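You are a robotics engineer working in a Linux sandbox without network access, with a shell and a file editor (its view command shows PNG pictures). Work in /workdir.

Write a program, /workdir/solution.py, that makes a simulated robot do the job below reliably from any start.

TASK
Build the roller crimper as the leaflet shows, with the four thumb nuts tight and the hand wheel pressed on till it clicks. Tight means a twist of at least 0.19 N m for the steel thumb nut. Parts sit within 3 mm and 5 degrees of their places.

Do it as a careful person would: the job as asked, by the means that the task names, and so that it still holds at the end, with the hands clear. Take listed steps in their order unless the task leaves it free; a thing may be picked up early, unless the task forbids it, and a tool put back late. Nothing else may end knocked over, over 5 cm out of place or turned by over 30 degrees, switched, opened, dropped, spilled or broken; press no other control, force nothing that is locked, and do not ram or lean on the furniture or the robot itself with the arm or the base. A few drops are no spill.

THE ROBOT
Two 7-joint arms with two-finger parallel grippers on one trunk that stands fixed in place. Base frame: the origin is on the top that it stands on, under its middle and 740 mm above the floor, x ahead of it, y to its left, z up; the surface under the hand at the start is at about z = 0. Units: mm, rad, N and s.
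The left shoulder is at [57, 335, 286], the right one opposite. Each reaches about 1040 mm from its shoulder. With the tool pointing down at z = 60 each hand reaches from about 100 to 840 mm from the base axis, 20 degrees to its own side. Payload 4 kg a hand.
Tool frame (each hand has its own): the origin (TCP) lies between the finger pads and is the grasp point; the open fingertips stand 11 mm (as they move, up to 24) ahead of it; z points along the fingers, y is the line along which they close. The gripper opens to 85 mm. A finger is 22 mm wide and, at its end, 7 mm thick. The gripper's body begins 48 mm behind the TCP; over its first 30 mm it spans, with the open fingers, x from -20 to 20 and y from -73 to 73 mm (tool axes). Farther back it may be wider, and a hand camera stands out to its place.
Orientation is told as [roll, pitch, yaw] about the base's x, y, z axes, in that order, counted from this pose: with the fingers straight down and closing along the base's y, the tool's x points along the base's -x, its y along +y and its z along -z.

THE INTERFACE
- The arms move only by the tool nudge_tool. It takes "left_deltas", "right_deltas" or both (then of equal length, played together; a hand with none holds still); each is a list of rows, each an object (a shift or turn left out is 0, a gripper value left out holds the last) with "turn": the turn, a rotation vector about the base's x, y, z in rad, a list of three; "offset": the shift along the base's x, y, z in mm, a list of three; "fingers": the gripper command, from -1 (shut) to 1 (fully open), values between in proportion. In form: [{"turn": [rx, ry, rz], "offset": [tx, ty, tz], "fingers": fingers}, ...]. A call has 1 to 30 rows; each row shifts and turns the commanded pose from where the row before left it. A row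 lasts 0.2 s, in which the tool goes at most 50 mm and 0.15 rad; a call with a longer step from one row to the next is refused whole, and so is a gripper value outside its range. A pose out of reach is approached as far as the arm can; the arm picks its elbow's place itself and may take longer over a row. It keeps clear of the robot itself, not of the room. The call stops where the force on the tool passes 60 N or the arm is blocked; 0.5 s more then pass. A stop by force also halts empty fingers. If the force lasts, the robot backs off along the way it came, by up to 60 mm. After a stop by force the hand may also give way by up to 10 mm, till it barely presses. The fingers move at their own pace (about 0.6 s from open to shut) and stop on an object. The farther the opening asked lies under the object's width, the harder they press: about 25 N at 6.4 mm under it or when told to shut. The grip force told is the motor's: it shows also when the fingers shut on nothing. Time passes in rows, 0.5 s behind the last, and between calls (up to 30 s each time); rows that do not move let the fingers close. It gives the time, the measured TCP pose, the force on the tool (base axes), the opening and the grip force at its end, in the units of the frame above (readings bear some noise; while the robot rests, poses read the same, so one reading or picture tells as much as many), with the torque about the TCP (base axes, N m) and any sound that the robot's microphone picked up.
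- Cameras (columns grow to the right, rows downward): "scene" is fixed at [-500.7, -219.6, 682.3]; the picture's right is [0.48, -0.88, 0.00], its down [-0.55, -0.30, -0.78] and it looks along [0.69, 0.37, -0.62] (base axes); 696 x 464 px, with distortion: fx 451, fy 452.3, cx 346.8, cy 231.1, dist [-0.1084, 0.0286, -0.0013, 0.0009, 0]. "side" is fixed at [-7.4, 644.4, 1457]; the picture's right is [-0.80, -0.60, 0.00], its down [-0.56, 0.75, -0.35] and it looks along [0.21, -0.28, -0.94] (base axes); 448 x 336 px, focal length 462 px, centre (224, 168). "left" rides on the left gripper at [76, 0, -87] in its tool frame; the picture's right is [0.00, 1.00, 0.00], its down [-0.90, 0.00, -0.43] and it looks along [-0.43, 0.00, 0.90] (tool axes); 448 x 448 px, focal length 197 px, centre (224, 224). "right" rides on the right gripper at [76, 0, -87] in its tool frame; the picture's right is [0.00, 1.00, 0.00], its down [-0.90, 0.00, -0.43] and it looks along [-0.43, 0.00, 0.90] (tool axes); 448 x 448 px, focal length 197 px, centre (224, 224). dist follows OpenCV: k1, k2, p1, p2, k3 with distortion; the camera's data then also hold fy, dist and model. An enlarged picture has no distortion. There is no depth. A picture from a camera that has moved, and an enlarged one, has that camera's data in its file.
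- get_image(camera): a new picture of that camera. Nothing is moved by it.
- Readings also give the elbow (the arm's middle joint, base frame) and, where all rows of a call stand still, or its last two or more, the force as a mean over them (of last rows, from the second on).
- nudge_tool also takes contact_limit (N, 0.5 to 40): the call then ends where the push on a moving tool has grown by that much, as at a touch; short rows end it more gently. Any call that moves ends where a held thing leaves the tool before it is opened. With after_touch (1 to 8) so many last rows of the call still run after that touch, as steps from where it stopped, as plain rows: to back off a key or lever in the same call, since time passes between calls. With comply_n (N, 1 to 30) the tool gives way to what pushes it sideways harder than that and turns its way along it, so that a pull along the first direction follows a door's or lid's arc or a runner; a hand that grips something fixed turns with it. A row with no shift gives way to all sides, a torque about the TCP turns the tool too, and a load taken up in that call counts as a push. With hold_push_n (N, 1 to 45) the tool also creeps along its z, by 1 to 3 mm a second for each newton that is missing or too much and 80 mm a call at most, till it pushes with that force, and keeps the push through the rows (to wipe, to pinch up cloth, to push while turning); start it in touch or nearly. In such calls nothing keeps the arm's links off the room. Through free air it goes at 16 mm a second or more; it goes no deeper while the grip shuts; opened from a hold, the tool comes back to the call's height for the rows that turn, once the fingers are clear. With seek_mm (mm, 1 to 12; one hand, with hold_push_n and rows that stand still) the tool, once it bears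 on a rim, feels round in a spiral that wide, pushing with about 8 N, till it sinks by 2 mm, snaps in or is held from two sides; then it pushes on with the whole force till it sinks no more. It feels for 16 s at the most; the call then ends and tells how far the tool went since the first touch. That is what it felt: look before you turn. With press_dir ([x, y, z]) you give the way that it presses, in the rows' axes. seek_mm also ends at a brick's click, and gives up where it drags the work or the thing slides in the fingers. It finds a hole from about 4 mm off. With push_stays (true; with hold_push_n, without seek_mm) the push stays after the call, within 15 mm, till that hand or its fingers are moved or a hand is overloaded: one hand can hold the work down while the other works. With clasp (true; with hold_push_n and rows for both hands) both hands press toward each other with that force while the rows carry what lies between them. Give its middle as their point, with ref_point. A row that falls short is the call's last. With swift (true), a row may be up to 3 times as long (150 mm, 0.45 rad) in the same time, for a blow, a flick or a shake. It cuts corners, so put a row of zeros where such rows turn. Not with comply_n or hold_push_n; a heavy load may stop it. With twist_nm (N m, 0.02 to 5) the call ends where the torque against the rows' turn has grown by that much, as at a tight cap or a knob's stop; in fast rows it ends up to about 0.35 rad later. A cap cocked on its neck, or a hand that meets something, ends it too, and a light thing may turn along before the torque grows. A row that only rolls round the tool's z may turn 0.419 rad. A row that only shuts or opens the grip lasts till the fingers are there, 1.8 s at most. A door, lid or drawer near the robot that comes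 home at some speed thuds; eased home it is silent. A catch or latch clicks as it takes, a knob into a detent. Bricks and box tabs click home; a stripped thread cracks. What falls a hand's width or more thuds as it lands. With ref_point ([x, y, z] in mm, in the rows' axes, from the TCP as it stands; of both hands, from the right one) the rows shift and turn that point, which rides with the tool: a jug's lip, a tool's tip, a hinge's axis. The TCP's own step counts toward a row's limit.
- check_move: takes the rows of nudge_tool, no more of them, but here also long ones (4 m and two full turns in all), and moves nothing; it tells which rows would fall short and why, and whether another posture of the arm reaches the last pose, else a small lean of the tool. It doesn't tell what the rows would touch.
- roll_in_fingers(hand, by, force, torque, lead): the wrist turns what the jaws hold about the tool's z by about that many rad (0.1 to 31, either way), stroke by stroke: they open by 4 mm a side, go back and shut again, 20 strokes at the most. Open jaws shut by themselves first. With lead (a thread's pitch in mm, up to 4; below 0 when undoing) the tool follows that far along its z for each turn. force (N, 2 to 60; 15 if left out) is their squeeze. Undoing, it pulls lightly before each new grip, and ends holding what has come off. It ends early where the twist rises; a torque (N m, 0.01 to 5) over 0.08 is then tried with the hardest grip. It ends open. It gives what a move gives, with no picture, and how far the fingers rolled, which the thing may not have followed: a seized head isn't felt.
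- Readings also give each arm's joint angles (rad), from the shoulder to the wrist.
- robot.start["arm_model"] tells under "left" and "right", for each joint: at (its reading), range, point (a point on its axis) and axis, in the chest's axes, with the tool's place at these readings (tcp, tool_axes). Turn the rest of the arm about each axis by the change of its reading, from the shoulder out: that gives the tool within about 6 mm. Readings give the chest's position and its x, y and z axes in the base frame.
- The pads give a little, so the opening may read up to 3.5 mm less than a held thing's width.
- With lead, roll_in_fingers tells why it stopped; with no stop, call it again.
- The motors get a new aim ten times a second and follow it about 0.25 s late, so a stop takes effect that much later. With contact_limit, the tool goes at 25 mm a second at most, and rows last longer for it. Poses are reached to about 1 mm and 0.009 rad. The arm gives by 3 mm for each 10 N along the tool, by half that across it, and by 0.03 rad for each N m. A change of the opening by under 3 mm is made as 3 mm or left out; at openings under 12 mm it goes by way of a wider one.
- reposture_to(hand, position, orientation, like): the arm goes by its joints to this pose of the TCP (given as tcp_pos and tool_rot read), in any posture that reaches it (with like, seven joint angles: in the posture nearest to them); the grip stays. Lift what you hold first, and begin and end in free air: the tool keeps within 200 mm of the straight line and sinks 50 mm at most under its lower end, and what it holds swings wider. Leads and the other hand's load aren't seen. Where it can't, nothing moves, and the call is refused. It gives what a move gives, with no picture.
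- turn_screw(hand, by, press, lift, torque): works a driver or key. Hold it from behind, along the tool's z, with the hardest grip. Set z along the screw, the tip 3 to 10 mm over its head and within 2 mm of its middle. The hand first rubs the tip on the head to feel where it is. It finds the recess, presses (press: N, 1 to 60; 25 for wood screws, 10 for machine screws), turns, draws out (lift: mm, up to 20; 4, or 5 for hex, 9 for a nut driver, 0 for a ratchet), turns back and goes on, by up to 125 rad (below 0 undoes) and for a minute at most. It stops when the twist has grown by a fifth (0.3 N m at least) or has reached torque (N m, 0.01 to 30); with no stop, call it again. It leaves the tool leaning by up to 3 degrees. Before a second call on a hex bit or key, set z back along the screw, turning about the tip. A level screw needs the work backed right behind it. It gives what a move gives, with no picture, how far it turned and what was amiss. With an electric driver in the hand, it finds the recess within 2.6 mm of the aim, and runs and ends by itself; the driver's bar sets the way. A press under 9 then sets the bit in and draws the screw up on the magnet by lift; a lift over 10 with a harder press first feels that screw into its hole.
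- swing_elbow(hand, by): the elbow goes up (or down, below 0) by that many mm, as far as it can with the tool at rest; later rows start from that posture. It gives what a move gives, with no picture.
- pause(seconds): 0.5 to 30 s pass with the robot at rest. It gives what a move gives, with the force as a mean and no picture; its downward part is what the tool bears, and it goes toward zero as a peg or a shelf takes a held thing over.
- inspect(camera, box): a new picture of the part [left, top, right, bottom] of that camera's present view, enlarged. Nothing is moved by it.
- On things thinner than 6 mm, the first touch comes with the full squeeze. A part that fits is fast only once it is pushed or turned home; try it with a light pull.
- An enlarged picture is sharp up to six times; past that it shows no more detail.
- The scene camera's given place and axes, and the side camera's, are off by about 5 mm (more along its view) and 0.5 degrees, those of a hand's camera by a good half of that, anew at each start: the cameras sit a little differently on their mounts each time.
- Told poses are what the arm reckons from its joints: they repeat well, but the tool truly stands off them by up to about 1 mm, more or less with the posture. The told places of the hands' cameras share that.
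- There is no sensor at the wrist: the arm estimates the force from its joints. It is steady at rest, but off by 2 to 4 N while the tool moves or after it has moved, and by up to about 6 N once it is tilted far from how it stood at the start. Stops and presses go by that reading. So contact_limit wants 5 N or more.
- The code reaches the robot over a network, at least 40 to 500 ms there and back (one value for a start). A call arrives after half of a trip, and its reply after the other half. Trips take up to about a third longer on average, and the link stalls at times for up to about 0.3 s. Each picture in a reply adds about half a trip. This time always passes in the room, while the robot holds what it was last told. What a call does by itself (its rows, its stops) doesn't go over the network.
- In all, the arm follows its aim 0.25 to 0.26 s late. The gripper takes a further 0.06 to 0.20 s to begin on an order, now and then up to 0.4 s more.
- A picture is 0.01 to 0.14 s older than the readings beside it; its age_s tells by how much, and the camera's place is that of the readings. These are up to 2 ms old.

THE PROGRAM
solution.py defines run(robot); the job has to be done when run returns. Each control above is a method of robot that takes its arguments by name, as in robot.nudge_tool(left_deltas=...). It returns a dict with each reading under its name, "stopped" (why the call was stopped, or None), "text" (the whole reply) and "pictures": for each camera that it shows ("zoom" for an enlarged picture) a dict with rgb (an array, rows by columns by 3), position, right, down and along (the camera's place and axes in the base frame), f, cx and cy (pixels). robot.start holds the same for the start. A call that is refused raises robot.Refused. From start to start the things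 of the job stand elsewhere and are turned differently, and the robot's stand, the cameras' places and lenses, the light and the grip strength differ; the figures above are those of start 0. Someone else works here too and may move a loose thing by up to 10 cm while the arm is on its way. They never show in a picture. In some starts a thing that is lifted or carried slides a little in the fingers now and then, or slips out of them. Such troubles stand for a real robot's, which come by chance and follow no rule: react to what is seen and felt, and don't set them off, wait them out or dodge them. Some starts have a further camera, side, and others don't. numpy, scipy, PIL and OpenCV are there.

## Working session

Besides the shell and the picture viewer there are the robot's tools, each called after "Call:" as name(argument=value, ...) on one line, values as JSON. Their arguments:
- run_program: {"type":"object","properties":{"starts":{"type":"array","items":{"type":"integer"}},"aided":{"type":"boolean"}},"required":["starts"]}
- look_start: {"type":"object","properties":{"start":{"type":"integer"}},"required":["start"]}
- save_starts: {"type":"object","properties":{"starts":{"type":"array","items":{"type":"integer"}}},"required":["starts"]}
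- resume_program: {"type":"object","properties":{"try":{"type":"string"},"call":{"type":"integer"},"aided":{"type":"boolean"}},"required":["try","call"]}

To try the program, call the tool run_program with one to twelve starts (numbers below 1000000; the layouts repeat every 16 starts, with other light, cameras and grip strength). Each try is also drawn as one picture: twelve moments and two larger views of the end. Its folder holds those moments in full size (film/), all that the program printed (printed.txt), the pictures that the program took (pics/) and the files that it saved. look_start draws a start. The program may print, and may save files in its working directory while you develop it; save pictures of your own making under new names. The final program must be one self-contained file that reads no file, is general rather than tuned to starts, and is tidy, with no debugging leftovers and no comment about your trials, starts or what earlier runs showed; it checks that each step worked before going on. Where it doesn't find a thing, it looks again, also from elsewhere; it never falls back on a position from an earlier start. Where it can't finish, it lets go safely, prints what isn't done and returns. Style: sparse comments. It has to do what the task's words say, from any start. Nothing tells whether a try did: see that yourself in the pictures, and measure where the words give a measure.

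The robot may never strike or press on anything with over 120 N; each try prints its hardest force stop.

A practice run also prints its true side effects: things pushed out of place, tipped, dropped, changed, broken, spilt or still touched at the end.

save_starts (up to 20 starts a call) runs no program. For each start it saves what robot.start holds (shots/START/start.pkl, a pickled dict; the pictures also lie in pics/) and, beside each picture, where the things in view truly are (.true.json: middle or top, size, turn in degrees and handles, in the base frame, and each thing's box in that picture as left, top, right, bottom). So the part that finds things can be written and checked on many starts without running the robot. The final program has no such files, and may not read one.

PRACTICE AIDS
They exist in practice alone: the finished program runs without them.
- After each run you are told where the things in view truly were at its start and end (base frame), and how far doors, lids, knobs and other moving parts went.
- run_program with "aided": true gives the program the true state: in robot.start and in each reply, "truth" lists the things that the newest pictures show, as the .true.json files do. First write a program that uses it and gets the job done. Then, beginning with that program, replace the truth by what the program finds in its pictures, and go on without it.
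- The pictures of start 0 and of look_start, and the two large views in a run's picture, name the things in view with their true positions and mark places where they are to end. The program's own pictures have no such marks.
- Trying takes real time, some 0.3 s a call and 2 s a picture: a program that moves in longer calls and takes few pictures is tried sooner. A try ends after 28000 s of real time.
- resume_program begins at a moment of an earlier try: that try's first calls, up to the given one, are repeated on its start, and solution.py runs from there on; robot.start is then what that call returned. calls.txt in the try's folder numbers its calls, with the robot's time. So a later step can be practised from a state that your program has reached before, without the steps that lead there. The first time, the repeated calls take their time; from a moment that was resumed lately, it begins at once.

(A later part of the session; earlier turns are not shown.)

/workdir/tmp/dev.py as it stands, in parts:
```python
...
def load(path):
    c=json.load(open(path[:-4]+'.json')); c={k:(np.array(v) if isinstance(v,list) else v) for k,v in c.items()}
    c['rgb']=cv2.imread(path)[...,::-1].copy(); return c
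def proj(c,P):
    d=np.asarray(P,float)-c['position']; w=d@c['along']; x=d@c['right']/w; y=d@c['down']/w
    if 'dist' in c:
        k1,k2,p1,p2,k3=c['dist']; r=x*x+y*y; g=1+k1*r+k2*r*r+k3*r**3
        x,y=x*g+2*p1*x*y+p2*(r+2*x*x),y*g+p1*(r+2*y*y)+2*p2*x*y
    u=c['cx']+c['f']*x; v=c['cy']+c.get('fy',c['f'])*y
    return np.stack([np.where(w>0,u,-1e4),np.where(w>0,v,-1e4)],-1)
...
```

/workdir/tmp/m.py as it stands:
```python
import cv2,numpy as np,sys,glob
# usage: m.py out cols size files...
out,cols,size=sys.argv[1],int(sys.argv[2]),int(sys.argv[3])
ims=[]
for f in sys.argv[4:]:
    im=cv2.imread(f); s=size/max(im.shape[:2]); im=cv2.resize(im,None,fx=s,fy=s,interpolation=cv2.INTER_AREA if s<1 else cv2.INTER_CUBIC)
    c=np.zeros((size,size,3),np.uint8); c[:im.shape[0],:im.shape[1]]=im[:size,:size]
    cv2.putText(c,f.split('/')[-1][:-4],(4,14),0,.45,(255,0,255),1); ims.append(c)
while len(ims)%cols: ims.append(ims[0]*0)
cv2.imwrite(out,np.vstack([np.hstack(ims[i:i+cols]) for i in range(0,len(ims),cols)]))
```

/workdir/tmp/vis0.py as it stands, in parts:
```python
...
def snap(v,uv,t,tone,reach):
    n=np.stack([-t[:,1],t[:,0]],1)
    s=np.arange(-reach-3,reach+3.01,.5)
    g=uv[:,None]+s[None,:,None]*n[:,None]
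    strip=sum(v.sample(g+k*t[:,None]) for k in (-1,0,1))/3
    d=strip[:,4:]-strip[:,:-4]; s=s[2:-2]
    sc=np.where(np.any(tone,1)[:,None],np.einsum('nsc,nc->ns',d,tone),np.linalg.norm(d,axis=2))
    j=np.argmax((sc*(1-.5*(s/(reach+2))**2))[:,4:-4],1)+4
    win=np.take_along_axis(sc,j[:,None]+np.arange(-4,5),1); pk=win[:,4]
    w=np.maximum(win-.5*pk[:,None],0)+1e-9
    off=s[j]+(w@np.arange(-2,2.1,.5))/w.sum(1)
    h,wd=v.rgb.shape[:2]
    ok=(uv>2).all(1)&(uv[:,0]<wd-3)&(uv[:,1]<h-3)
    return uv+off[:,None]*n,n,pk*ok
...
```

```bash
cd /workdir
cat > src/10_base.py <<'E'
"""Builds the roller crimper of the leaflet with two arms and their hand cameras.

Poses are 4 x 4 matrices in mm. The plate's frame has its origin on the table under the middle of
the four studs, x toward the hand wheel's end and y toward the leaflet.
"""
import itertools
from dataclasses import dataclass

import cv2
import numpy as np
from scipy.spatial.transform import Rotation

inv = np.linalg.inv
norm = np.linalg.norm
EX, EY, EZ = np.eye(3)


class Trouble(Exception):
    """A step did not work."""


# ---------------------------------------------------------------- geometry

def pose(p=(0, 0, 0), R=np.eye(3)):
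    T = np.eye(4)
    T[:3, :3], T[:3, 3] = R, p
    return T


def shift(x=0., y=0., z=0.):
    return pose((x, y, z))


def turn(vector):
    return pose(R=cv2.Rodrigues(np.array(vector, float))[0])


def twist(x):
    return pose(x[:3]) @ turn(x[3:])


def rotvec(T):
    return Rotation.from_matrix(T[:3, :3]).as_rotvec()


def heading(T):
    return np.arctan2(T[1, 0], T[0, 0])


def carry(T, points):
    return np.asarray(points, float) @ T[:3, :3].T + T[:3, 3]


def unit(v):
    return v / np.maximum(norm(v, axis=-1, keepdims=True), 1e-9)


def ramp(v, low, high):
    return np.clip((v - low) / (high - low), 0, 1)


def gap(A, B):
    """Distance and angle between two poses."""
    return norm(A[:3, 3] - B[:3, 3]), norm(rotvec(A @ inv(B)))


def blend(A, B, k):
    R = turn(k * rotvec(B @ inv(A)))[:3, :3] @ A[:3, :3]
    return pose(A[:3, 3] + k * (B[:3, 3] - A[:3, 3]), R)


def grid(*axes):
    return np.stack(np.meshgrid(*axes, indexing='ij'), -1).reshape(-1, len(axes)).astype(float)


# A solid is (pose, half sizes, radius of the edges along its z): a box or a cylinder.

def box(centre, half, radius=0.):
    return pose(centre), np.array(half, float), radius


def rod(a, b, radius):
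    a, b = np.array(a, float), np.array(b, float)
    z = unit(b - a)
    x = unit(np.cross(EY if abs(z[1]) < .9 else EX, z))
    T = pose((a + b) / 2, np.column_stack([x, np.cross(z, x), z]))
    return T, np.array([radius, radius, norm(b - a) / 2]), radius


def moved(T, solids):
    return [(T @ S, half, radius) for S, half, radius in solids]


def distance(solids, points):
    """Signed distance from each point to the nearest solid."""
    nearest = np.full(len(points), 1e3)
    for T, half, radius in solids:
        q = np.abs((points - T[:3, 3]) @ T[:3, :3]) - half
        x, y, z = q[:, 0] + radius, q[:, 1] + radius, q[:, 2]
        side = np.hypot(np.maximum(x, 0), np.maximum(y, 0)) + np.minimum(np.maximum(x, y), 0) - radius
        d = np.hypot(np.maximum(side, 0), np.maximum(z, 0)) + np.minimum(np.maximum(side, z), 0)
        nearest = np.minimum(nearest, d)
    return nearest


def hidden(solids, eye, points, grow=0.):
    """Which points have a solid between them and the eye."""
    out = np.zeros(len(points), bool)
    for T, half, radius in solids:
        o, d = (eye - T[:3, 3]) @ T[:3, :3], (points - eye) @ T[:3, :3] + 1e-9
        a, b = (-half - grow - o) / d, (half + grow - o) / d
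        near, far = np.minimum(a, b), np.maximum(a, b)
        near, far = np.maximum(near.max(1), 0), np.minimum(far.min(1), 1)
        hit = near < far
        if radius:
            k = np.clip(-(d[:, :2] @ o[:2]) / (d[:, :2] ** 2).sum(1), near, far)
            hit &= norm(o[:2] + k[:, None] * d[:, :2], axis=1) < radius + grow
        out |= hit
    return out


def beads(solids):
    """Spheres (x, y, z, r) that fill the solids."""
    out = []
    for T, half, radius in solids:
        r = radius if radius and half[2] > radius / 3 else min(half.min(), 14)
        spans = np.maximum(half - r, 0)
        points = grid(*[np.linspace(-s, s, int(np.ceil(2 * s / max(r, 6) - .15)) + 1) if s > 1 else [0]
                        for s in spans])
        out.append(np.c_[carry(T, points), np.full(len(points), r)])
    return np.vstack(out) if out else np.zeros((0, 4))


# ---------------------------------------------------------------- the robot's build

DOWN = pose(R=np.diag([-1., 1, -1]))
UPPER_ARM, FOREARM, WRIST = 420.8, 314.3, 309.5
SHOULDERS = {'left': np.array([60, 330, 285.8]), 'right': np.array([60, -330, 285.8])}
JOINT_SIGNS = {'left': np.array([-1, 1, 1, 1, 1, 1, 1]), 'right': np.array([1, 1, -1, 1, -1, 1, -1])}
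JOINT_LIMITS = np.array([2.95, 2.1, 3, 2.47, 2, 1.98, 2.8])
LENS = pose((76.4, 0, -86.8), np.column_stack([EY, unit(np.array([-.9028, 0, -.43])),
                                               unit(np.array([-.43, 0, .9028]))]))
FOCAL, PIXELS = 196.6, 448
POST = [rod((0, 0, 0), (0, 0, 92), 49), box((-18, 0, 101), (96, 31, 14)), rod((-82, 0, 88), (-82, 0, 128), 33),
        rod((0, 0, 110), (-170, 0, 730), 19), rod((-168, 0, 720), (-168, 0, 890), 23),
        box((-130, 0, 850), (70, 110, 65))]


def column(side):
    x, y, z = SHOULDERS[side]
    return [rod((x, y, 0), (x, y, z + 45), 47), box((x - 40, y, 45), (18, 30, 45))]


def fingertip(width):
    """How far the fingertips stand ahead of the TCP."""
    return np.interp(width, [0, 17, 30, 42, 53, 64, 75, 85], [24, 24.3, 23.6, 22.4, 20.6, 18.1, 14.8, 11])


def fingers(width):
    tip, w = fingertip(width), width / 2
    solids = [box((0, 0, -76), (20, 42, 28))]
    for s in (-1, 1):
        solids += [box((0, s * (w + 3.5), tip - 19), (11, 3.5, 19)), box((0, s * (w + 8), tip - 25), (9, 5.5, 19)),
                   box((0, s * (w + 16), tip - 52), (14, 16, 11)),
                   box((0, s * (46 + .13 * width), -68), (14, 19, 24))]
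    return solids


def gripper(width):
    return fingers(width) + [
        rod((0, 0, -102), (0, 0, -178), 38), box((-42, 0, -101), (13, 13, 19)), box((80, 0, -99), (19, 14, 19)),
        box((52, 0, -114), (16, 9, 9)), rod((0, 0, -140), (0, 0, -355), 46), box((52, 0, -172), (28, 46, 24))]


def joints(side, T):
    """Joint angles for a tool pose with the elbow up, or None out of reach."""
    w = T[:3, 3] - WRIST * T[:3, 2] - SHOULDERS[side]
    bend = (w @ w - UPPER_ARM ** 2 - FOREARM ** 2) / (2 * UPPER_ARM * FOREARM)
    if abs(bend) > .95:
        return None
    q1, q4 = np.arctan2(w[1], w[0]), np.arccos(bend)
    q2 = np.arctan2(norm(w[:2]), w[2]) - np.arctan2(FOREARM * np.sin(q4), UPPER_ARM + FOREARM * bend)
    M = inv(turn(q1 * EZ) @ turn((q2 + q4) * EY)) @ T
    s = 1 if M[0, 2] >= 0 else -1
    return np.array([q1, q2, 0, q4, np.arctan2(s * M[1, 2], s * M[0, 2]), s * np.arccos(np.clip(M[2, 2], -1, 1)),
                     np.arctan2(-s * M[2, 1], s * M[2, 0])])


def in_reach(q):
    return q is not None and (np.abs(q) <= JOINT_LIMITS).all()


def chain(side, q):
    """Elbow and tool pose at these joint angles."""
    A = pose(SHOULDERS[side]) @ turn(q[0] * EZ) @ turn(q[1] * EY) @ turn(q[2] * EZ) @ shift(z=UPPER_ARM)
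    B = A @ turn(q[3] * EY) @ shift(z=FOREARM) @ turn(q[4] * EZ) @ turn(q[5] * EY)
    return A[:3, 3], B @ turn((q[6] + np.pi) * EZ) @ shift(z=WRIST)


def links(side, elbow, T):
    wrist = T[:3, 3] - WRIST * T[:3, 2]
    return [rod(SHOULDERS[side], elbow + 45 * unit(elbow - SHOULDERS[side]), 55), rod(elbow, wrist, 50)]
E
cat > src/20_parts.py <<'E'


# ---------------------------------------------------------------- the kit

PLATE_TOP, STUD_TOP, PIN_TOP = 8., 120., 22.
STUDS = [(x, y) for x in (-122, 122) for y in (-25, 25)]
PINS = [(-70, -54), (70, -54), (-50, 45), (50, 45)]
PLATE = [box((0, 0, PLATE_TOP / 2), (145, 75, PLATE_TOP / 2))] + \
        [rod((x, y, 0), (x, y, STUD_TOP), 3) for x, y in STUDS] + [rod((x, y, 0), (x, y, PIN_TOP), 3) for x, y in PINS]
LEAFLET_SIZE, LEAFLET_SLOPE = (420, 297), np.radians(60)


@dataclass(frozen=True)
class Kind:
    """A kind of part, about its middle: x is the length or the lying axis, z is up as it is fitted."""
    name: str
    count: int
    form: str
    size: tuple
    colour: str
    rest: float
    holes: tuple = ()
    bore: float = 3.6

    @property
    def half(self):
        return np.array(self.size) / 2

    def solids(self):
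        x, y, z = self.half
        if self.form == 'bar':
            return [box((0, 0, 0), self.half)]
        if self.form == 'ring':
            return [rod((0, 0, -z), (0, 0, z), x)]
        return [rod((a, 0, 0), (b, 0, 0), r) for a, b, r in self.sections()]

    def sections(self):
        x, y, _ = self.half
        if self.form == 'wheel':
            return [(-x, x, y)]
        shaft = [(x, 141, 5), (141, 148, 8), (148, 156, 4.5)] if self.colour == 'gold' else [(x, 136, 5)]
        return [(-x, x, y), (-136, -x, 5)] + shaft


LOWER = Kind('lower bearing block', 2, 'bar', (70, 18, 26), 'black', 13, (-25, 25))
DOUBLE = Kind('double bearing block', 2, 'bar', (70, 18, 30), 'white', 15, (-25, 25))
CAP = Kind('bearing cap', 2, 'bar', (70, 18, 28), 'red', 14, (-25, 25))
TABLE = Kind('feed table', 1, 'bar', (200, 36, 40), 'wood', 20, (-70, 70))
STOP = Kind('depth stop', 1, 'bar', (160, 18, 52), 'blue', 26, (-50, 50))
BUSH = Kind('spring bush', 4, 'ring', (16, 16, 16), 'yellow', 8, (0,))
NUT = Kind('thumb nut', 4, 'ring', (25, 25, 14), 'steel', 7, (0,))
PLAIN = Kind('plain roller', 1, 'roller', (222, 30.5, 30.5), 'steel', 23.3)
DRIVE = Kind('drive roller', 1, 'roller', (222, 30.5, 30.5), 'gold', 23.3)
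WHEEL = Kind('hand wheel', 1, 'wheel', (25, 50, 50), 'black', 29)
KINDS = [DRIVE, PLAIN, TABLE, STOP, WHEEL, DOUBLE, LOWER, CAP, NUT, BUSH]
E
cat > src/30_vision.py <<'E'


# ---------------------------------------------------------------- pictures and outlines

def tints(rgb):
    """Redness, blueness and brightness, all as logarithms."""
    r, g, b = np.moveaxis(np.log(rgb + 8), -1, 0)
    return np.stack([r - g, b - g, g], -1)


def table_tint(pictures):
    t = np.vstack([tints(p['rgb'][::3, ::3].astype(np.float32)).reshape(-1, 3) for p in pictures])
    brown = (t[:, 0] > .11) & (t[:, 0] < .4) & (t[:, 1] > -.42) & (t[:, 1] < -.05) & (t[:, 2] > 4.1)
    return np.median(t[brown] if brown.sum() > 200 else t, 0)


class View:
    """A picture with its camera; blind lists the solids that are known to stand in the way."""

    def __init__(self, picture, table, mount=np.eye(4), blind=()):
        self.rgb = np.asarray(picture['rgb'], np.float32)
        axes = np.column_stack([picture['right'], picture['down'], picture['along']])
        self.told = pose(picture['position'], Rotation.from_matrix(axes).as_matrix())
        self.pose = self.told @ mount
        self.f = picture['f']
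        self.centre = np.array([picture['cx'], picture['cy']]) - .5
        self.bulge = picture.get('dist', (0, 0))[:2]
        self.size = np.array(self.rgb.shape[1::-1])
        self.table, self.blind, self.maps = table, list(blind), {}

    @property
    def eye(self):
        return self.pose[:3, 3]

    def project(self, points, camera=None):
        T = self.pose if camera is None else camera
        d = (points - T[:3, 3]) @ T[:3, :3]
        xy = d[..., :2] / np.maximum(d[..., 2:], 1e-2)
        if self.bulge[0]:
            r = np.minimum((xy ** 2).sum(-1, keepdims=True), 2)
            xy = xy * (1 + self.bulge[0] * r + self.bulge[1] * r * r)
        return self.centre + self.f * xy

    def on_level(self, uv, z):
        d = np.concatenate([(uv - self.centre) / self.f, np.ones_like(uv[..., :1])], -1) @ self.pose[:3, :3].T
        return self.eye + d * (z - self.eye[2]) / np.minimum(d[..., 2:], -1e-3)

    def scale(self, point):
        """Pixels to the millimetre at this point."""
        return self.f / max((point - self.eye) @ self.pose[:3, 2], 1)

    def sees(self, points, grow=.5):
        uv = self.project(points)
        return ((uv > 2) & (uv < self.size - 3)).all(-1) & ~hidden(self.blind, self.eye, points, grow)

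    def sample(self, image, uv):
        flat = np.clip(uv, -9, 9999).astype(np.float32).reshape(-1, 2)
        rows = np.pad(flat, ((0, -len(flat) % 256), (0, 0))).reshape(-1, 256, 2)
        out = cv2.remap(image, rows, None, cv2.INTER_LINEAR, borderMode=cv2.BORDER_REPLICATE)
        return out.reshape(-1, *image.shape[2:])[:len(flat)].reshape(*uv.shape[:-1], *image.shape[2:])

    def colour(self, name):
        """How much each pixel has this colour, from 0 to 1."""
        if not self.maps:
            self.tint = tints(cv2.GaussianBlur(self.rgb, (0, 0), .8)) - self.table.astype(np.float32)
            a, b, light = np.moveaxis(self.tint, -1, 0)
            grey = ramp(-a, .06, .13) * ramp(a, -.4, -.32) * ramp(b, -.14, -.04)
            warm = ramp(a, -.33, -.25) * ramp(a, .3, .2)
            self.maps = {
                'table': ramp(np.abs(a), .1, .06) * ramp(np.abs(b), .15, .1),
                'green': ramp(-a, .28, .36) * ramp(np.abs(b - .04), .24, .16),
                'red': ramp(a, .18, .36), 'blue': ramp(-a, .25, .4) * ramp(b, .25, .4),
                'yellow': ramp(-b, .14, .32) * warm, 'gold': ramp(-b, .1, .3) * warm,
                'wood': ramp(-b, .07, .15) * ramp(-b, .75, .55) * warm,
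                'mark': ramp(-b, .1, .25) * ramp(light, .1, .3),
                'steel': grey, 'white': grey * ramp(light, -.3, -.05),
                'black': np.maximum(grey * ramp(-light, -.15, .05), ramp(-light, .6, .8) * ramp(a, .12, .04))}
        return self.maps[name]

    def shows(self, name, points):
        """The colour's share at each point, zero where the point is not in view."""
        return self.sample(self.colour(name), self.project(points)) * self.sees(points)


class Outline:
    """Points along edges. tone is the colour step expected from their left to their right, if any."""

    def __init__(self):
        self.pieces = []

    def add(self, points, tangents, tone=(0, 0, 0), weight=1., keep=True):
        n = len(points)
        rows = np.c_[points, np.broadcast_to(tangents, (n, 3)), np.tile(tone, (n, 1)), np.full(n, weight)]
        self.pieces.append(rows[np.broadcast_to(keep, n)])

    def line(self, a, b, step, trim=1.5, **options):
        a, b = np.array(a, float), np.array(b, float)
        length = norm(b - a)
        k = np.linspace(trim, length - trim, max(int(length / step), 2))[:, None]
        self.add(a + k * unit(b - a), unit(b - a), **options)

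    def ring(self, centre, axis, radius, count, facing=None, **options):
        """A circle, anticlockwise about axis; with facing, only the side that is turned toward that eye."""
        u = unit(np.cross(axis, EY))
        angles = np.arange(count)[:, None] * 2 * np.pi / count
        out = np.cos(angles) * u + np.sin(angles) * np.cross(axis, u)
        points = centre + radius * out
        keep = True if facing is None else (unit(facing - points) * out).sum(1) > .15
        self.add(points, np.cross(axis, out), keep=keep, **options)

    def flanks(self, a, b, radius, eye, step, **options):
        """The two lines that bound a cylinder as seen from eye."""
        a, b = np.array(a, float), np.array(b, float)
        axis = unit(b - a)
        toward = eye - a - axis * (axis @ (eye - a))
        if norm(toward) > 1.5 * radius:
            k = radius / norm(toward)
            for s in (-1, 1):
                out = radius * (k * unit(toward) + s * np.sqrt(1 - k * k) * np.cross(axis, unit(toward)))
                self.line(a + out, b + out, step, **options)

    def placed(self, T, view):
        """Points, tangents, tones and weights of what the view can see with the model at T."""
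        rows = np.vstack(self.pieces)
        rows = rows[view.sees(carry(T, rows[:, :3]))]
        return rows[:, :3], rows[:, 3:6], rows[:, 6:9], rows[:, 9]


BRIGHTER = (.58, .58, .58)


def plate_outline(eye):
    out = Outline()
    corners = np.array([(-144.6, -74.7), (144.6, -74.7), (144.6, 74.7), (-144.6, 74.7)])
    for a, b in zip(corners, np.roll(corners, -1, 0)):
        a, b = np.r_[a, PLATE_TOP], np.r_[b, PLATE_TOP]
        if (eye - a) @ np.cross(unit(b - a), EZ) < 5:
            out.line(a, b, 5, 3, tone=(.7, -.7, 0))
    for x in (-30, 0, 30):
        corners = np.array([(x - 9.25, -70.1, PLATE_TOP), (x + 9.25, -70.1, PLATE_TOP), (x, -47.5, PLATE_TOP)])
        for a, b in zip(corners, np.roll(corners, -1, 0)):
            out.line(a, b, 3, 3, tone=(-.85, -.5, 0), weight=1.01)
    for x, y in PINS:
        out.ring(np.array([x, y, PIN_TOP]), EZ, 3.05, 10, tone=(-.9, -.2, -.4), weight=.5)
    return out


def part_outline(kind, eye):
    out, half = Outline(), kind.half
    if kind.form == 'bar':
        for along, (j, k) in enumerate([(1, 2), (0, 2), (0, 1)]):
            for sj, sk in itertools.product((-1, 1), repeat=2):
                a = -half.copy()
                a[j], a[k] = sj * half[j], sk * half[k]
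                b = a + np.eye(3)[along] * kind.size[along]
                sight = unit(eye - (a + b) / 2)
                low, high = sorted([sj * sight[j], sk * sight[k]])
                if high > 0 and not 0 < low < .1:
                    out.line(a, b, max(kind.size[along] / 30, 2), weight=1. if low <= 0 else .7)
    elif kind.form == 'ring':
        side = 1 if eye[2] > 0 else -1
        face = abs(eye[2]) > half[2] + .1 * norm(eye)
        out.ring(side * half[2] * EZ, EZ, half[0] - (.4 if kind is NUT else 0), 48, None if face else eye)
        out.ring(-side * half[2] * EZ, EZ, half[0], 32, eye, weight=.3)
        out.flanks(-half[2] * EZ, half[2] * EZ, half[0], eye, 2, weight=.3 if face else 1.)
    else:
        for a, b, radius in kind.sections():
            out.flanks(a * EX, b * EX, radius, eye, max((b - a) / 40, 2))
            for x, s in ((a, -1), (b, 1)):
                if radius > 5 or abs(x) in (136, 156):
                    out.ring(x * EX, EX, radius, int(2 * radius) + 12, None if s * (eye[0] - x) > 10 else eye)
        if kind is WHEEL and abs(eye[0]) > half[0] + .15 * norm(eye):
            side = np.sign(eye[0])
            out.ring(side * half[0] * EX, EX, 12 if side > 0 else 6, 32, weight=2.)
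    side = 1 if eye[2] > 0 else -1
    if abs(eye[2]) > half[2] + .2 * norm(eye):
        for x in kind.holes:
            out.ring(np.array([x, 0, side * half[2]]), side * EZ, kind.bore, 20, tone=BRIGHTER, weight=1.5)
    return out


def normals(view, points, tangents, camera=None):
    uv = view.project(points, camera)
    t = unit(view.project(points + .05 * tangents, camera) - uv)
    return uv, np.stack([-t[..., 1], t[..., 0]], -1)


def steps_across(view, uv, n, tones, reach):
    """Where the picture has an edge near each point: offset along n in pixels, and its strength."""
    s = np.arange(-np.ceil(reach) - 3, np.ceil(reach) + 3.1, .5)
    across = uv[:, None] + s[:, None] * n[:, None]
    along = (n[:, ::-1] * [1, -1])[:, None]
    strip = sum(view.sample(view.rgb, across + k * along) for k in (-1.3, 0, 1.3)) / 3
    step, s = strip[:, 4:] - strip[:, :-4], s[2:-2]
    strength = np.where(tones.any(1)[:, None], np.einsum('nsc,nc->ns', step, tones), norm(step, axis=2))
    best = (strength * (1 - .6 * (s / (reach + 2)) ** 2))[:, 4:-4].argmax(1) + 4
    near = np.take_along_axis(strength, best[:, None] + np.arange(-4, 5), 1)
    share = np.maximum(near - .5 * near[:, 4:5], 0) + 1e-9
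    peaked = near[:, 4] >= .9 * near.max(1)
    return s[best] + share @ np.arange(-2, 2.1, .5) / share.sum(1), near[:, 4] * peaked


def edge_equations(view, outline, place, x, reach, free=None):
    """Normal equations that draw an outline onto the picture's edges; place(x) is (model, camera)."""
    T, camera = place(x)
    points, tangents, tones, weights = outline(carry(inv(T), camera[:3, 3])).placed(T, view)
    if len(points) < 8:
        return np.zeros((len(x), len(x))), np.zeros(len(x)), np.zeros(0), weights[:0]
    uv, n = normals(view, carry(T, points), tangents @ T[:3, :3].T, camera)
    offset, strength = steps_across(view, uv, n, tones, reach)
    J = np.zeros((len(uv), len(x)))
    for j in range(len(x)) if free is None else free:
        T, camera = place(x + 1e-4 * np.eye(len(x))[j])
        J[:, j] = ((view.project(carry(T, points), camera) - uv) * n).sum(1) / 1e-4
    trust = ramp(strength, 3, 14)
    w = weights * trust / (1 + (offset / (.3 * reach + .15)) ** 2) ** 1.5 / .6 ** 2
    return J.T @ (w[:, None] * J), J.T @ (w * offset), ramp(strength, 4, 8) * (np.abs(offset) < 1.5), weights


def fit(views, outline, T, spread, reach):
    """Refines a pose in its own frame, held back by spread; also gives the share of edges that were met."""
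    x, stiffness = np.zeros(6), np.diag(1 / np.array(spread, float) ** 2)
    for k in (1, 1, .7, .5, .3, .2, .1, .1, 0, 0):
        A, b, met, weights = stiffness.copy(), -stiffness @ x, [], []
        for view in views:
            pixels = max(k * reach * view.scale(T[:3, 3]), 1.5)
            a, c, m, w = edge_equations(view, outline, lambda y: (T @ twist(y), view.pose), x, pixels)
            A, b, met, weights = A + a, b + c, np.r_[met, m], np.r_[weights, w]
        x += np.linalg.solve(A, b)
    return T @ twist(x), met @ weights / max(weights.sum(), 25)
E
cat > src/40_find.py <<'E'


# ---------------------------------------------------------------- finding things

def find_plate(views):
    """The plate's rough pose from any pictures, or None."""
    cell, xs, ys = 4, np.arange(-200, 900, 4), np.arange(-700, 700, 4)
    points = np.c_[grid(xs, ys), np.full(len(xs) * len(ys), PLATE_TOP)]
    green = sum(v.shows('green', points) for v in views)
    brown = sum(v.shows('table', points) for v in views)
    evidence = ((green - brown) / np.maximum(green + brown, 1)).reshape(len(xs), -1).astype(np.float32)
    offsets = np.abs(grid(*[np.arange(-190, 191, cell)] * 2)), grid(*[np.arange(-190, 191, cell)] * 2)
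    best = (0, None)
    for yaw in np.radians(np.arange(0, 180, 2)):
        beyond = (np.abs(offsets[1] @ turn(yaw * EZ)[:2, :2]) - [145, 75]).max(1)
        kernel = (beyond < 0) / (beyond < 0).sum() - ((beyond > 0) & (beyond < 24)) / 3000
        score = cv2.matchTemplate(evidence, kernel.reshape(96, 96).astype(np.float32), cv2.TM_CCORR)
        i, j = np.unravel_index(score.argmax(), score.shape)
        if score[i, j] > best[0]:
            best = score[i, j], shift(xs[i] + 190, ys[j] + 190) @ turn(yaw * EZ)
    if best[0] < .6:
        return None
    marks = grid(np.arange(-46, 47, 2), np.arange(-74, -40, 2), [PLATE_TOP])
    options = [best[1], best[1] @ turn(np.pi * EZ)]
    yellow = [sum(v.shows('mark', carry(T, marks)).mean() for v in views) for T in options]
    return options[np.argmax(yellow)] if max(yellow) > max(.05, 2 * min(yellow)) else None


def calibrate(views, plate, level=True):
    """Fits the plate and the camera's place on its mount to several views of one hand."""
    x = np.zeros(9 + 6 * len(views))
    spread = np.r_[15, 15, .08, [3] * 3, [.007] * 3, np.tile([.35] * 3 + [.001] * 3, len(views))]
    stiffness = np.diag(1 / spread ** 2)
    for reach in (6, 6, 4, 3, 2, 1, .6, 0, 0):
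        A, b, shares = stiffness.copy(), -stiffness @ x, []
        for i, view in enumerate(views):
            own = slice(9 + 6 * i, 15 + 6 * i)
            a, c, met, weights = edge_equations(
                view, plate_outline,
                lambda y: (plate @ shift(y[0], y[1]) @ turn(y[2] * EZ), view.told @ twist(y[3:9] + y[own])),
                x, max(reach * view.scale(plate[:3, 3]), 1.5), [*range(9), *range(own.start, own.stop)])
            A, b = A + a, b + c
            shares.append(met @ weights / max(weights.sum(), 60))
        x += np.linalg.solve(A, b)
    return plate @ shift(x[0], x[1]) @ turn(x[2] * EZ), twist(x[3:9]), np.median(shares)


def find_leaflet(views, plate):
    """Pose of the middle of the leaflet's lower edge, or None."""
    w = LEAFLET_SIZE[0] / 2
    up = np.array([0, np.cos(LEAFLET_SLOPE), np.sin(LEAFLET_SLOPE)])
    along, rise = np.linspace(6 - w, w - 6, 21), np.linspace(8, 100, 8)
    paper = np.array([x * EX + 7 * up for x in along] + [s * (w - 6) * EX + r * up for s in (-1, 1) for r in rise])
    around = np.array([(x, -7, 0) for x in along] + [s * (w + 7) * EX + r * up for s in (-1, 1) for r in rise])

    def scores(options):
        total, seen = 0, 1e-3
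        for view in views:
            inner, outer = (np.vstack([carry(T, p) for T in options]) for p in (paper, around))
            both = view.sees(inner) & view.sees(outer)
            step = view.sample(view.colour('white'), view.project(inner)) - \
                view.sample(view.colour('white'), view.project(outer))
            total = total + (step * both).reshape(len(options), -1).sum(1)
            seen = seen + both.reshape(len(options), -1).sum(1)
        return total / np.maximum(seen, 30)

    best = plate @ shift(y=190)
    for x, y, yaw in ((np.arange(-100, 101, 12), np.arange(-80, 81, 7), np.arange(-.12, .13, .04)),
                      (np.arange(-15, 16, 3), np.arange(-8, 9, 2), np.arange(-.03, .04, .01))):
        options = [best @ shift(a, b) @ turn(c * EZ) for a, b, c in grid(x, y, yaw)]
        found = scores(options)
        best = options[found.argmax()]
    return best if found.max() > .3 else None


def leaflet_solids(T):
    w, h = LEAFLET_SIZE
    return moved(T @ turn(LEAFLET_SLOPE * EX), [box((0, h / 2, -100), (w / 2 + 3, h / 2 + 3, 104))])
E
cat > tmp/t1.py <<'E'
import sys,time; sys.path.insert(0,'tmp')
from dev import *
exec(''.join(open(f).read() for f in ('src/10_base.py','src/20_parts.py','src/30_vision.py','src/40_find.py')))
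np.set_printoptions(suppress=True,precision=2,linewidth=150)
for i in range(36):
    s=pickle.load(open(f'shots/{i}/start.pkl','rb')); t=time.time(); V=[]
    arms={h:pose(s[h+'_tcp_pos'],Rotation.from_euler('xyz',s[h+'_tool_rot']).as_matrix())@DOWN for h in SHOULDERS}
    for c,p in s['pictures'].items():
        bl=POST+sum([column(h)+links(h,np.array(s[h+'_elbow']),arms[h])+moved(arms[h],fingers(85) if c==h else gripper(85)) for h in arms],[])
        V.append(View(p,table_tint([p]),blind=[b for b in bl if distance([b],p['position'][None])[0]>0]))
    P=find_plate(V); t1=time.time()
    if P is None: print(i,None); continue
    L=find_leaflet(V,P)
    pts=np.c_[grid(np.arange(-900,900,10),np.arange(-700,700,10))]; pts=np.c_[pts,0*pts[:,0]]
    m=sum(v.shows('table',carry(P,pts))>.5 for v in V).reshape(180,140)>0
    px=m[:,45:95].mean(1); py=m[30:150].mean(0)
    ex=np.where(px>.25)[0]; ey=np.where(py>.15)[0]
    print(i,P[:2,3],np.degrees(heading(P)).round(),None if L is None else ((inv(P)@L)[:2,3].round(),np.degrees(heading(inv(P)@L)).round(1)),ex[[0,-1]]*10-900,ey[[0,-1]]*10-700,round(t1-t,1),round(time.time()-t1,1))
E
python3 tmp/t1.py
```

```text
0 [366. 126.] -134.0 (array([ -4., 168.]), np.float64(-1.7)) [-620  610] [-420  380] 3.1 4.3
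1 [370. 158.] -90.0 (array([ -1., 171.]), np.float64(0.0)) [-650  620] [-700  380] 2.9 4.3
2 [370. 150.] -90.0 (array([ -1., 153.]), np.float64(-1.1)) [-660  620] [-430  380] 3.0 4.5
3 [266. 150.] -90.0 (array([ -1., 173.]), np.float64(0.6)) [-610  620] [-410  380] 2.9 4.3
4 [366. 150.] -90.0 (array([ -1., 166.]), np.float64(0.6)) [-630  620] [-700  380] 3.0 4.3
5 [370. 154.] -90.0 (array([  2., 163.]), np.float64(-1.1)) [-680  620] [-410  390] 3.0 4.4
6 [366. 130.] -134.0 (array([ -7., 148.]), np.float64(-1.7)) [-630  620] [-420  380] 3.1 4.4
7 [318. 206.] -90.0 (array([  5., 168.]), np.float64(-0.6)) [-650  630] [-430  380] 3.1 4.5
8 [ 226. -102.] -94.0 (array([ -4., 159.]), np.float64(4.0)) [-630  630] [-450  410] 3.2 4.5
9 [370. 150.] -90.0 (array([ -1., 155.]), np.float64(2.9)) [-610  620] [-410  380] 3.1 4.5
10 [370. 150.] -90.0 (array([ -7., 166.]), np.float64(-0.6)) [-620  620] [-410  380] 3.0 4.3
11 [318. 194.] -90.0 (array([ 35., 159.]), np.float64(-1.1)) [-620  610] [-420  370] 3.1 4.5
12 [366. 150.] -90.0 (array([  2., 166.]), np.float64(0.0)) [-610  620] [-420  380] 3.1 4.5
13 [318. 198.] -90.0 (array([ 95., 162.]), np.float64(0.0)) [-630  610] [-410  380] 2.9 4.1
14 [370. 150.] -90.0 (array([  5., 157.]), np.float64(1.7)) [-620  610] [-420  370] 2.9 4.2
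15 [366. 150.] -90.0 (array([-10., 164.]), np.float64(-1.7)) [-610  610] [-430  370] 2.9 4.4
16 [362. 130.] -134.0 (array([  2., 169.]), np.float64(-0.6)) [-620  620] [-430  380] 3.2 4.6
17 [366. 150.] -90.0 (array([  2., 171.]), np.float64(-0.6)) [-650  620] [-420  380] 3.2 4.7
18 [370. 154.] -90.0 (array([  2., 162.]), np.float64(-1.7)) [-630  620] [-420  380] 3.0 4.2
19 [278. 150.] -92.0 (array([-13., 161.]), np.float64(2.9)) [-620  620] [-430  390] 3.0 4.4
20 [370. 154.] -90.0 (array([ -1., 168.]), np.float64(0.0)) [-620  620] [-700  380] 3.2 4.4
21 [374. 150.] -90.0 (array([  5., 166.]), np.float64(-1.1)) [-610  630] [-420  390] 3.2 4.5
22 [362. 126.] -134.0 (array([ -4., 148.]), np.float64(-1.1)) [-620  630] [-430  380] 3.0 4.4
23 [318. 198.] -90.0 (array([  2., 166.]), np.float64(0.6)) [-630  620] [-430  370] 3.1 4.3
24 [210. -94.] -92.0 (array([  5., 171.]), np.float64(2.3)) [-600  630] [-430  400] 3.0 4.3
25 [366. 154.] -90.0 (array([ -7., 159.]), np.float64(1.1)) [-610  620] [-410  380] 3.0 4.1
26 [370. 150.] -90.0 (array([  5., 166.]), np.float64(0.0)) [-610  620] [-410  370] 2.8 4.1
27 [322. 202.] -90.0 (array([ 41., 161.]), np.float64(0.0)) [-610  620] [-700  380] 3.0 4.4
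28 [366. 150.] -90.0 (array([  2., 168.]), np.float64(0.6)) [-620  620] [-410  370] 3.2 4.6
29 [322. 202.] -90.0 (array([ 98., 166.]), np.float64(0.0)) [-610  620] [-430  380] 3.2 4.4
30 [370. 146.] -90.0 (array([  2., 157.]), np.float64(1.7)) [-620  610] [-420  370] 3.1 4.2
31 [370. 150.] -90.0 (array([-10., 164.]), np.float64(-1.1)) [-610  620] [-410  380] 2.8 4.0
32 [366. 130.] -134.0 (array([  2., 171.]), np.float64(-1.1)) [-630  610] [-420  390] 3.1 4.7
33 [366. 146.] -90.0 (array([ -4., 166.]), np.float64(0.6)) [-620  610] [-410  370] 3.5 4.9
34 [370. 154.] -90.0 (array([ -1., 163.]), np.float64(-0.6)) [-620  620] [-410  370] 3.3 4.6
35 [270. 146.] -90.0 (array([ -4., 168.]), np.float64(1.1)) [-610  620] [-420  380] 3.3 4.8
```

```bash
cd /workdir; ls -la . src tmp runs
```

```text
.:
total 40
drwxr-xr-x  8 agent agent 4096 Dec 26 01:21 .
drwxr-xr-x 22 root  root  4096 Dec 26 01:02 ..
drwxr-xr-x  2 agent agent 4096 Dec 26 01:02 pics
drwxr-xr-x  7 agent agent 4096 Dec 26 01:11 runs
drwxr-xr-x 38 agent agent 4096 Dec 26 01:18 shots
-rw-r--r--  1 agent agent 4091 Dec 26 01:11 solution.py
drwxr-xr-x  2 agent agent 4096 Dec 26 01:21 src
drwxr-xr-x  3 agent agent 4096 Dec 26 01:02 start0
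drwxr-xr-x  2 agent agent 4096 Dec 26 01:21 tmp

runs:
total 28
drwxr-xr-x 7 agent agent 4096 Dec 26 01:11 .
drwxr-xr-x 8 agent agent 4096 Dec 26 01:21 ..
drwxr-xr-x 3 agent agent 4096 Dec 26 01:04 002_start1
drwxr-xr-x 4 agent agent 4096 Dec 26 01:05 003_start1
drwxr-xr-x 4 agent agent 4096 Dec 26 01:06 004_start1
drwxr-xr-x 4 agent agent 4096 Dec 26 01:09 005_start1
drwxr-xr-x 4 agent agent 4096 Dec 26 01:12 006_start5

src:
total 40
drwxr-xr-x 2 agent agent  4096 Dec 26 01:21 .
drwxr-xr-x 8 agent agent  4096 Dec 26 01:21 ..
-rw-r--r-- 1 agent agent  7078 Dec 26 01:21 10_base.py
-rw-r--r-- 1 agent agent  2213 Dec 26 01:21 20_parts.py
-rw-r--r-- 1 agent agent 11473 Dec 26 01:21 30_vision.py
-rw-r--r-- 1 agent agent  4178 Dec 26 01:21 40_find.py

tmp:
total 17936
drwxr-xr-x 2 agent agent    4096 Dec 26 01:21 .
drwxr-xr-x 8 agent agent    4096 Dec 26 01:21 ..
-rw-r--r-- 1 agent agent 2802414 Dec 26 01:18 a.png
-rw-r--r-- 1 agent agent 1251144 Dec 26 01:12 b.png
-rw-r--r-- 1 agent agent    3709 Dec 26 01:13 ba.py
-rw-r--r-- 1 agent agent 2454476 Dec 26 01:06 c.png
-rw-r--r-- 1 agent agent    2536 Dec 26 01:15 dev.py
-rw-r--r-- 1 agent agent    3019 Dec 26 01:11 devbot.py
-rw-r--r-- 1 agent agent     556 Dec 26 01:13 g.py
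-rw-r--r-- 1 agent agent    1757 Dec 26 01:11 kin.py
-rw-r--r-- 1 agent agent    1133 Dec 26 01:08 lay.py
-rw-r--r-- 1 agent agent     594 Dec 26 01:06 m.py
-rw-r--r-- 1 agent agent     982 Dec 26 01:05 mont.py
-rw-r--r-- 1 agent agent 1960360 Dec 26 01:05 scene0.png
-rw-r--r-- 1 agent agent 1972357 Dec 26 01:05 scene1.png
-rw-r--r-- 1 agent agent 1923262 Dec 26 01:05 scene2.png
-rw-r--r-- 1 agent agent 1908008 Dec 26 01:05 scene3.png
-rw-r--r-- 1 agent agent 1983685 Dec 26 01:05 side0.png
-rw-r--r-- 1 agent agent 2040751 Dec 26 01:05 side1.png
-rw-r--r-- 1 agent agent    1313 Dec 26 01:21 t1.py
-rw-r--r-- 1 agent agent    1843 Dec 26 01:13 vis0.py
```

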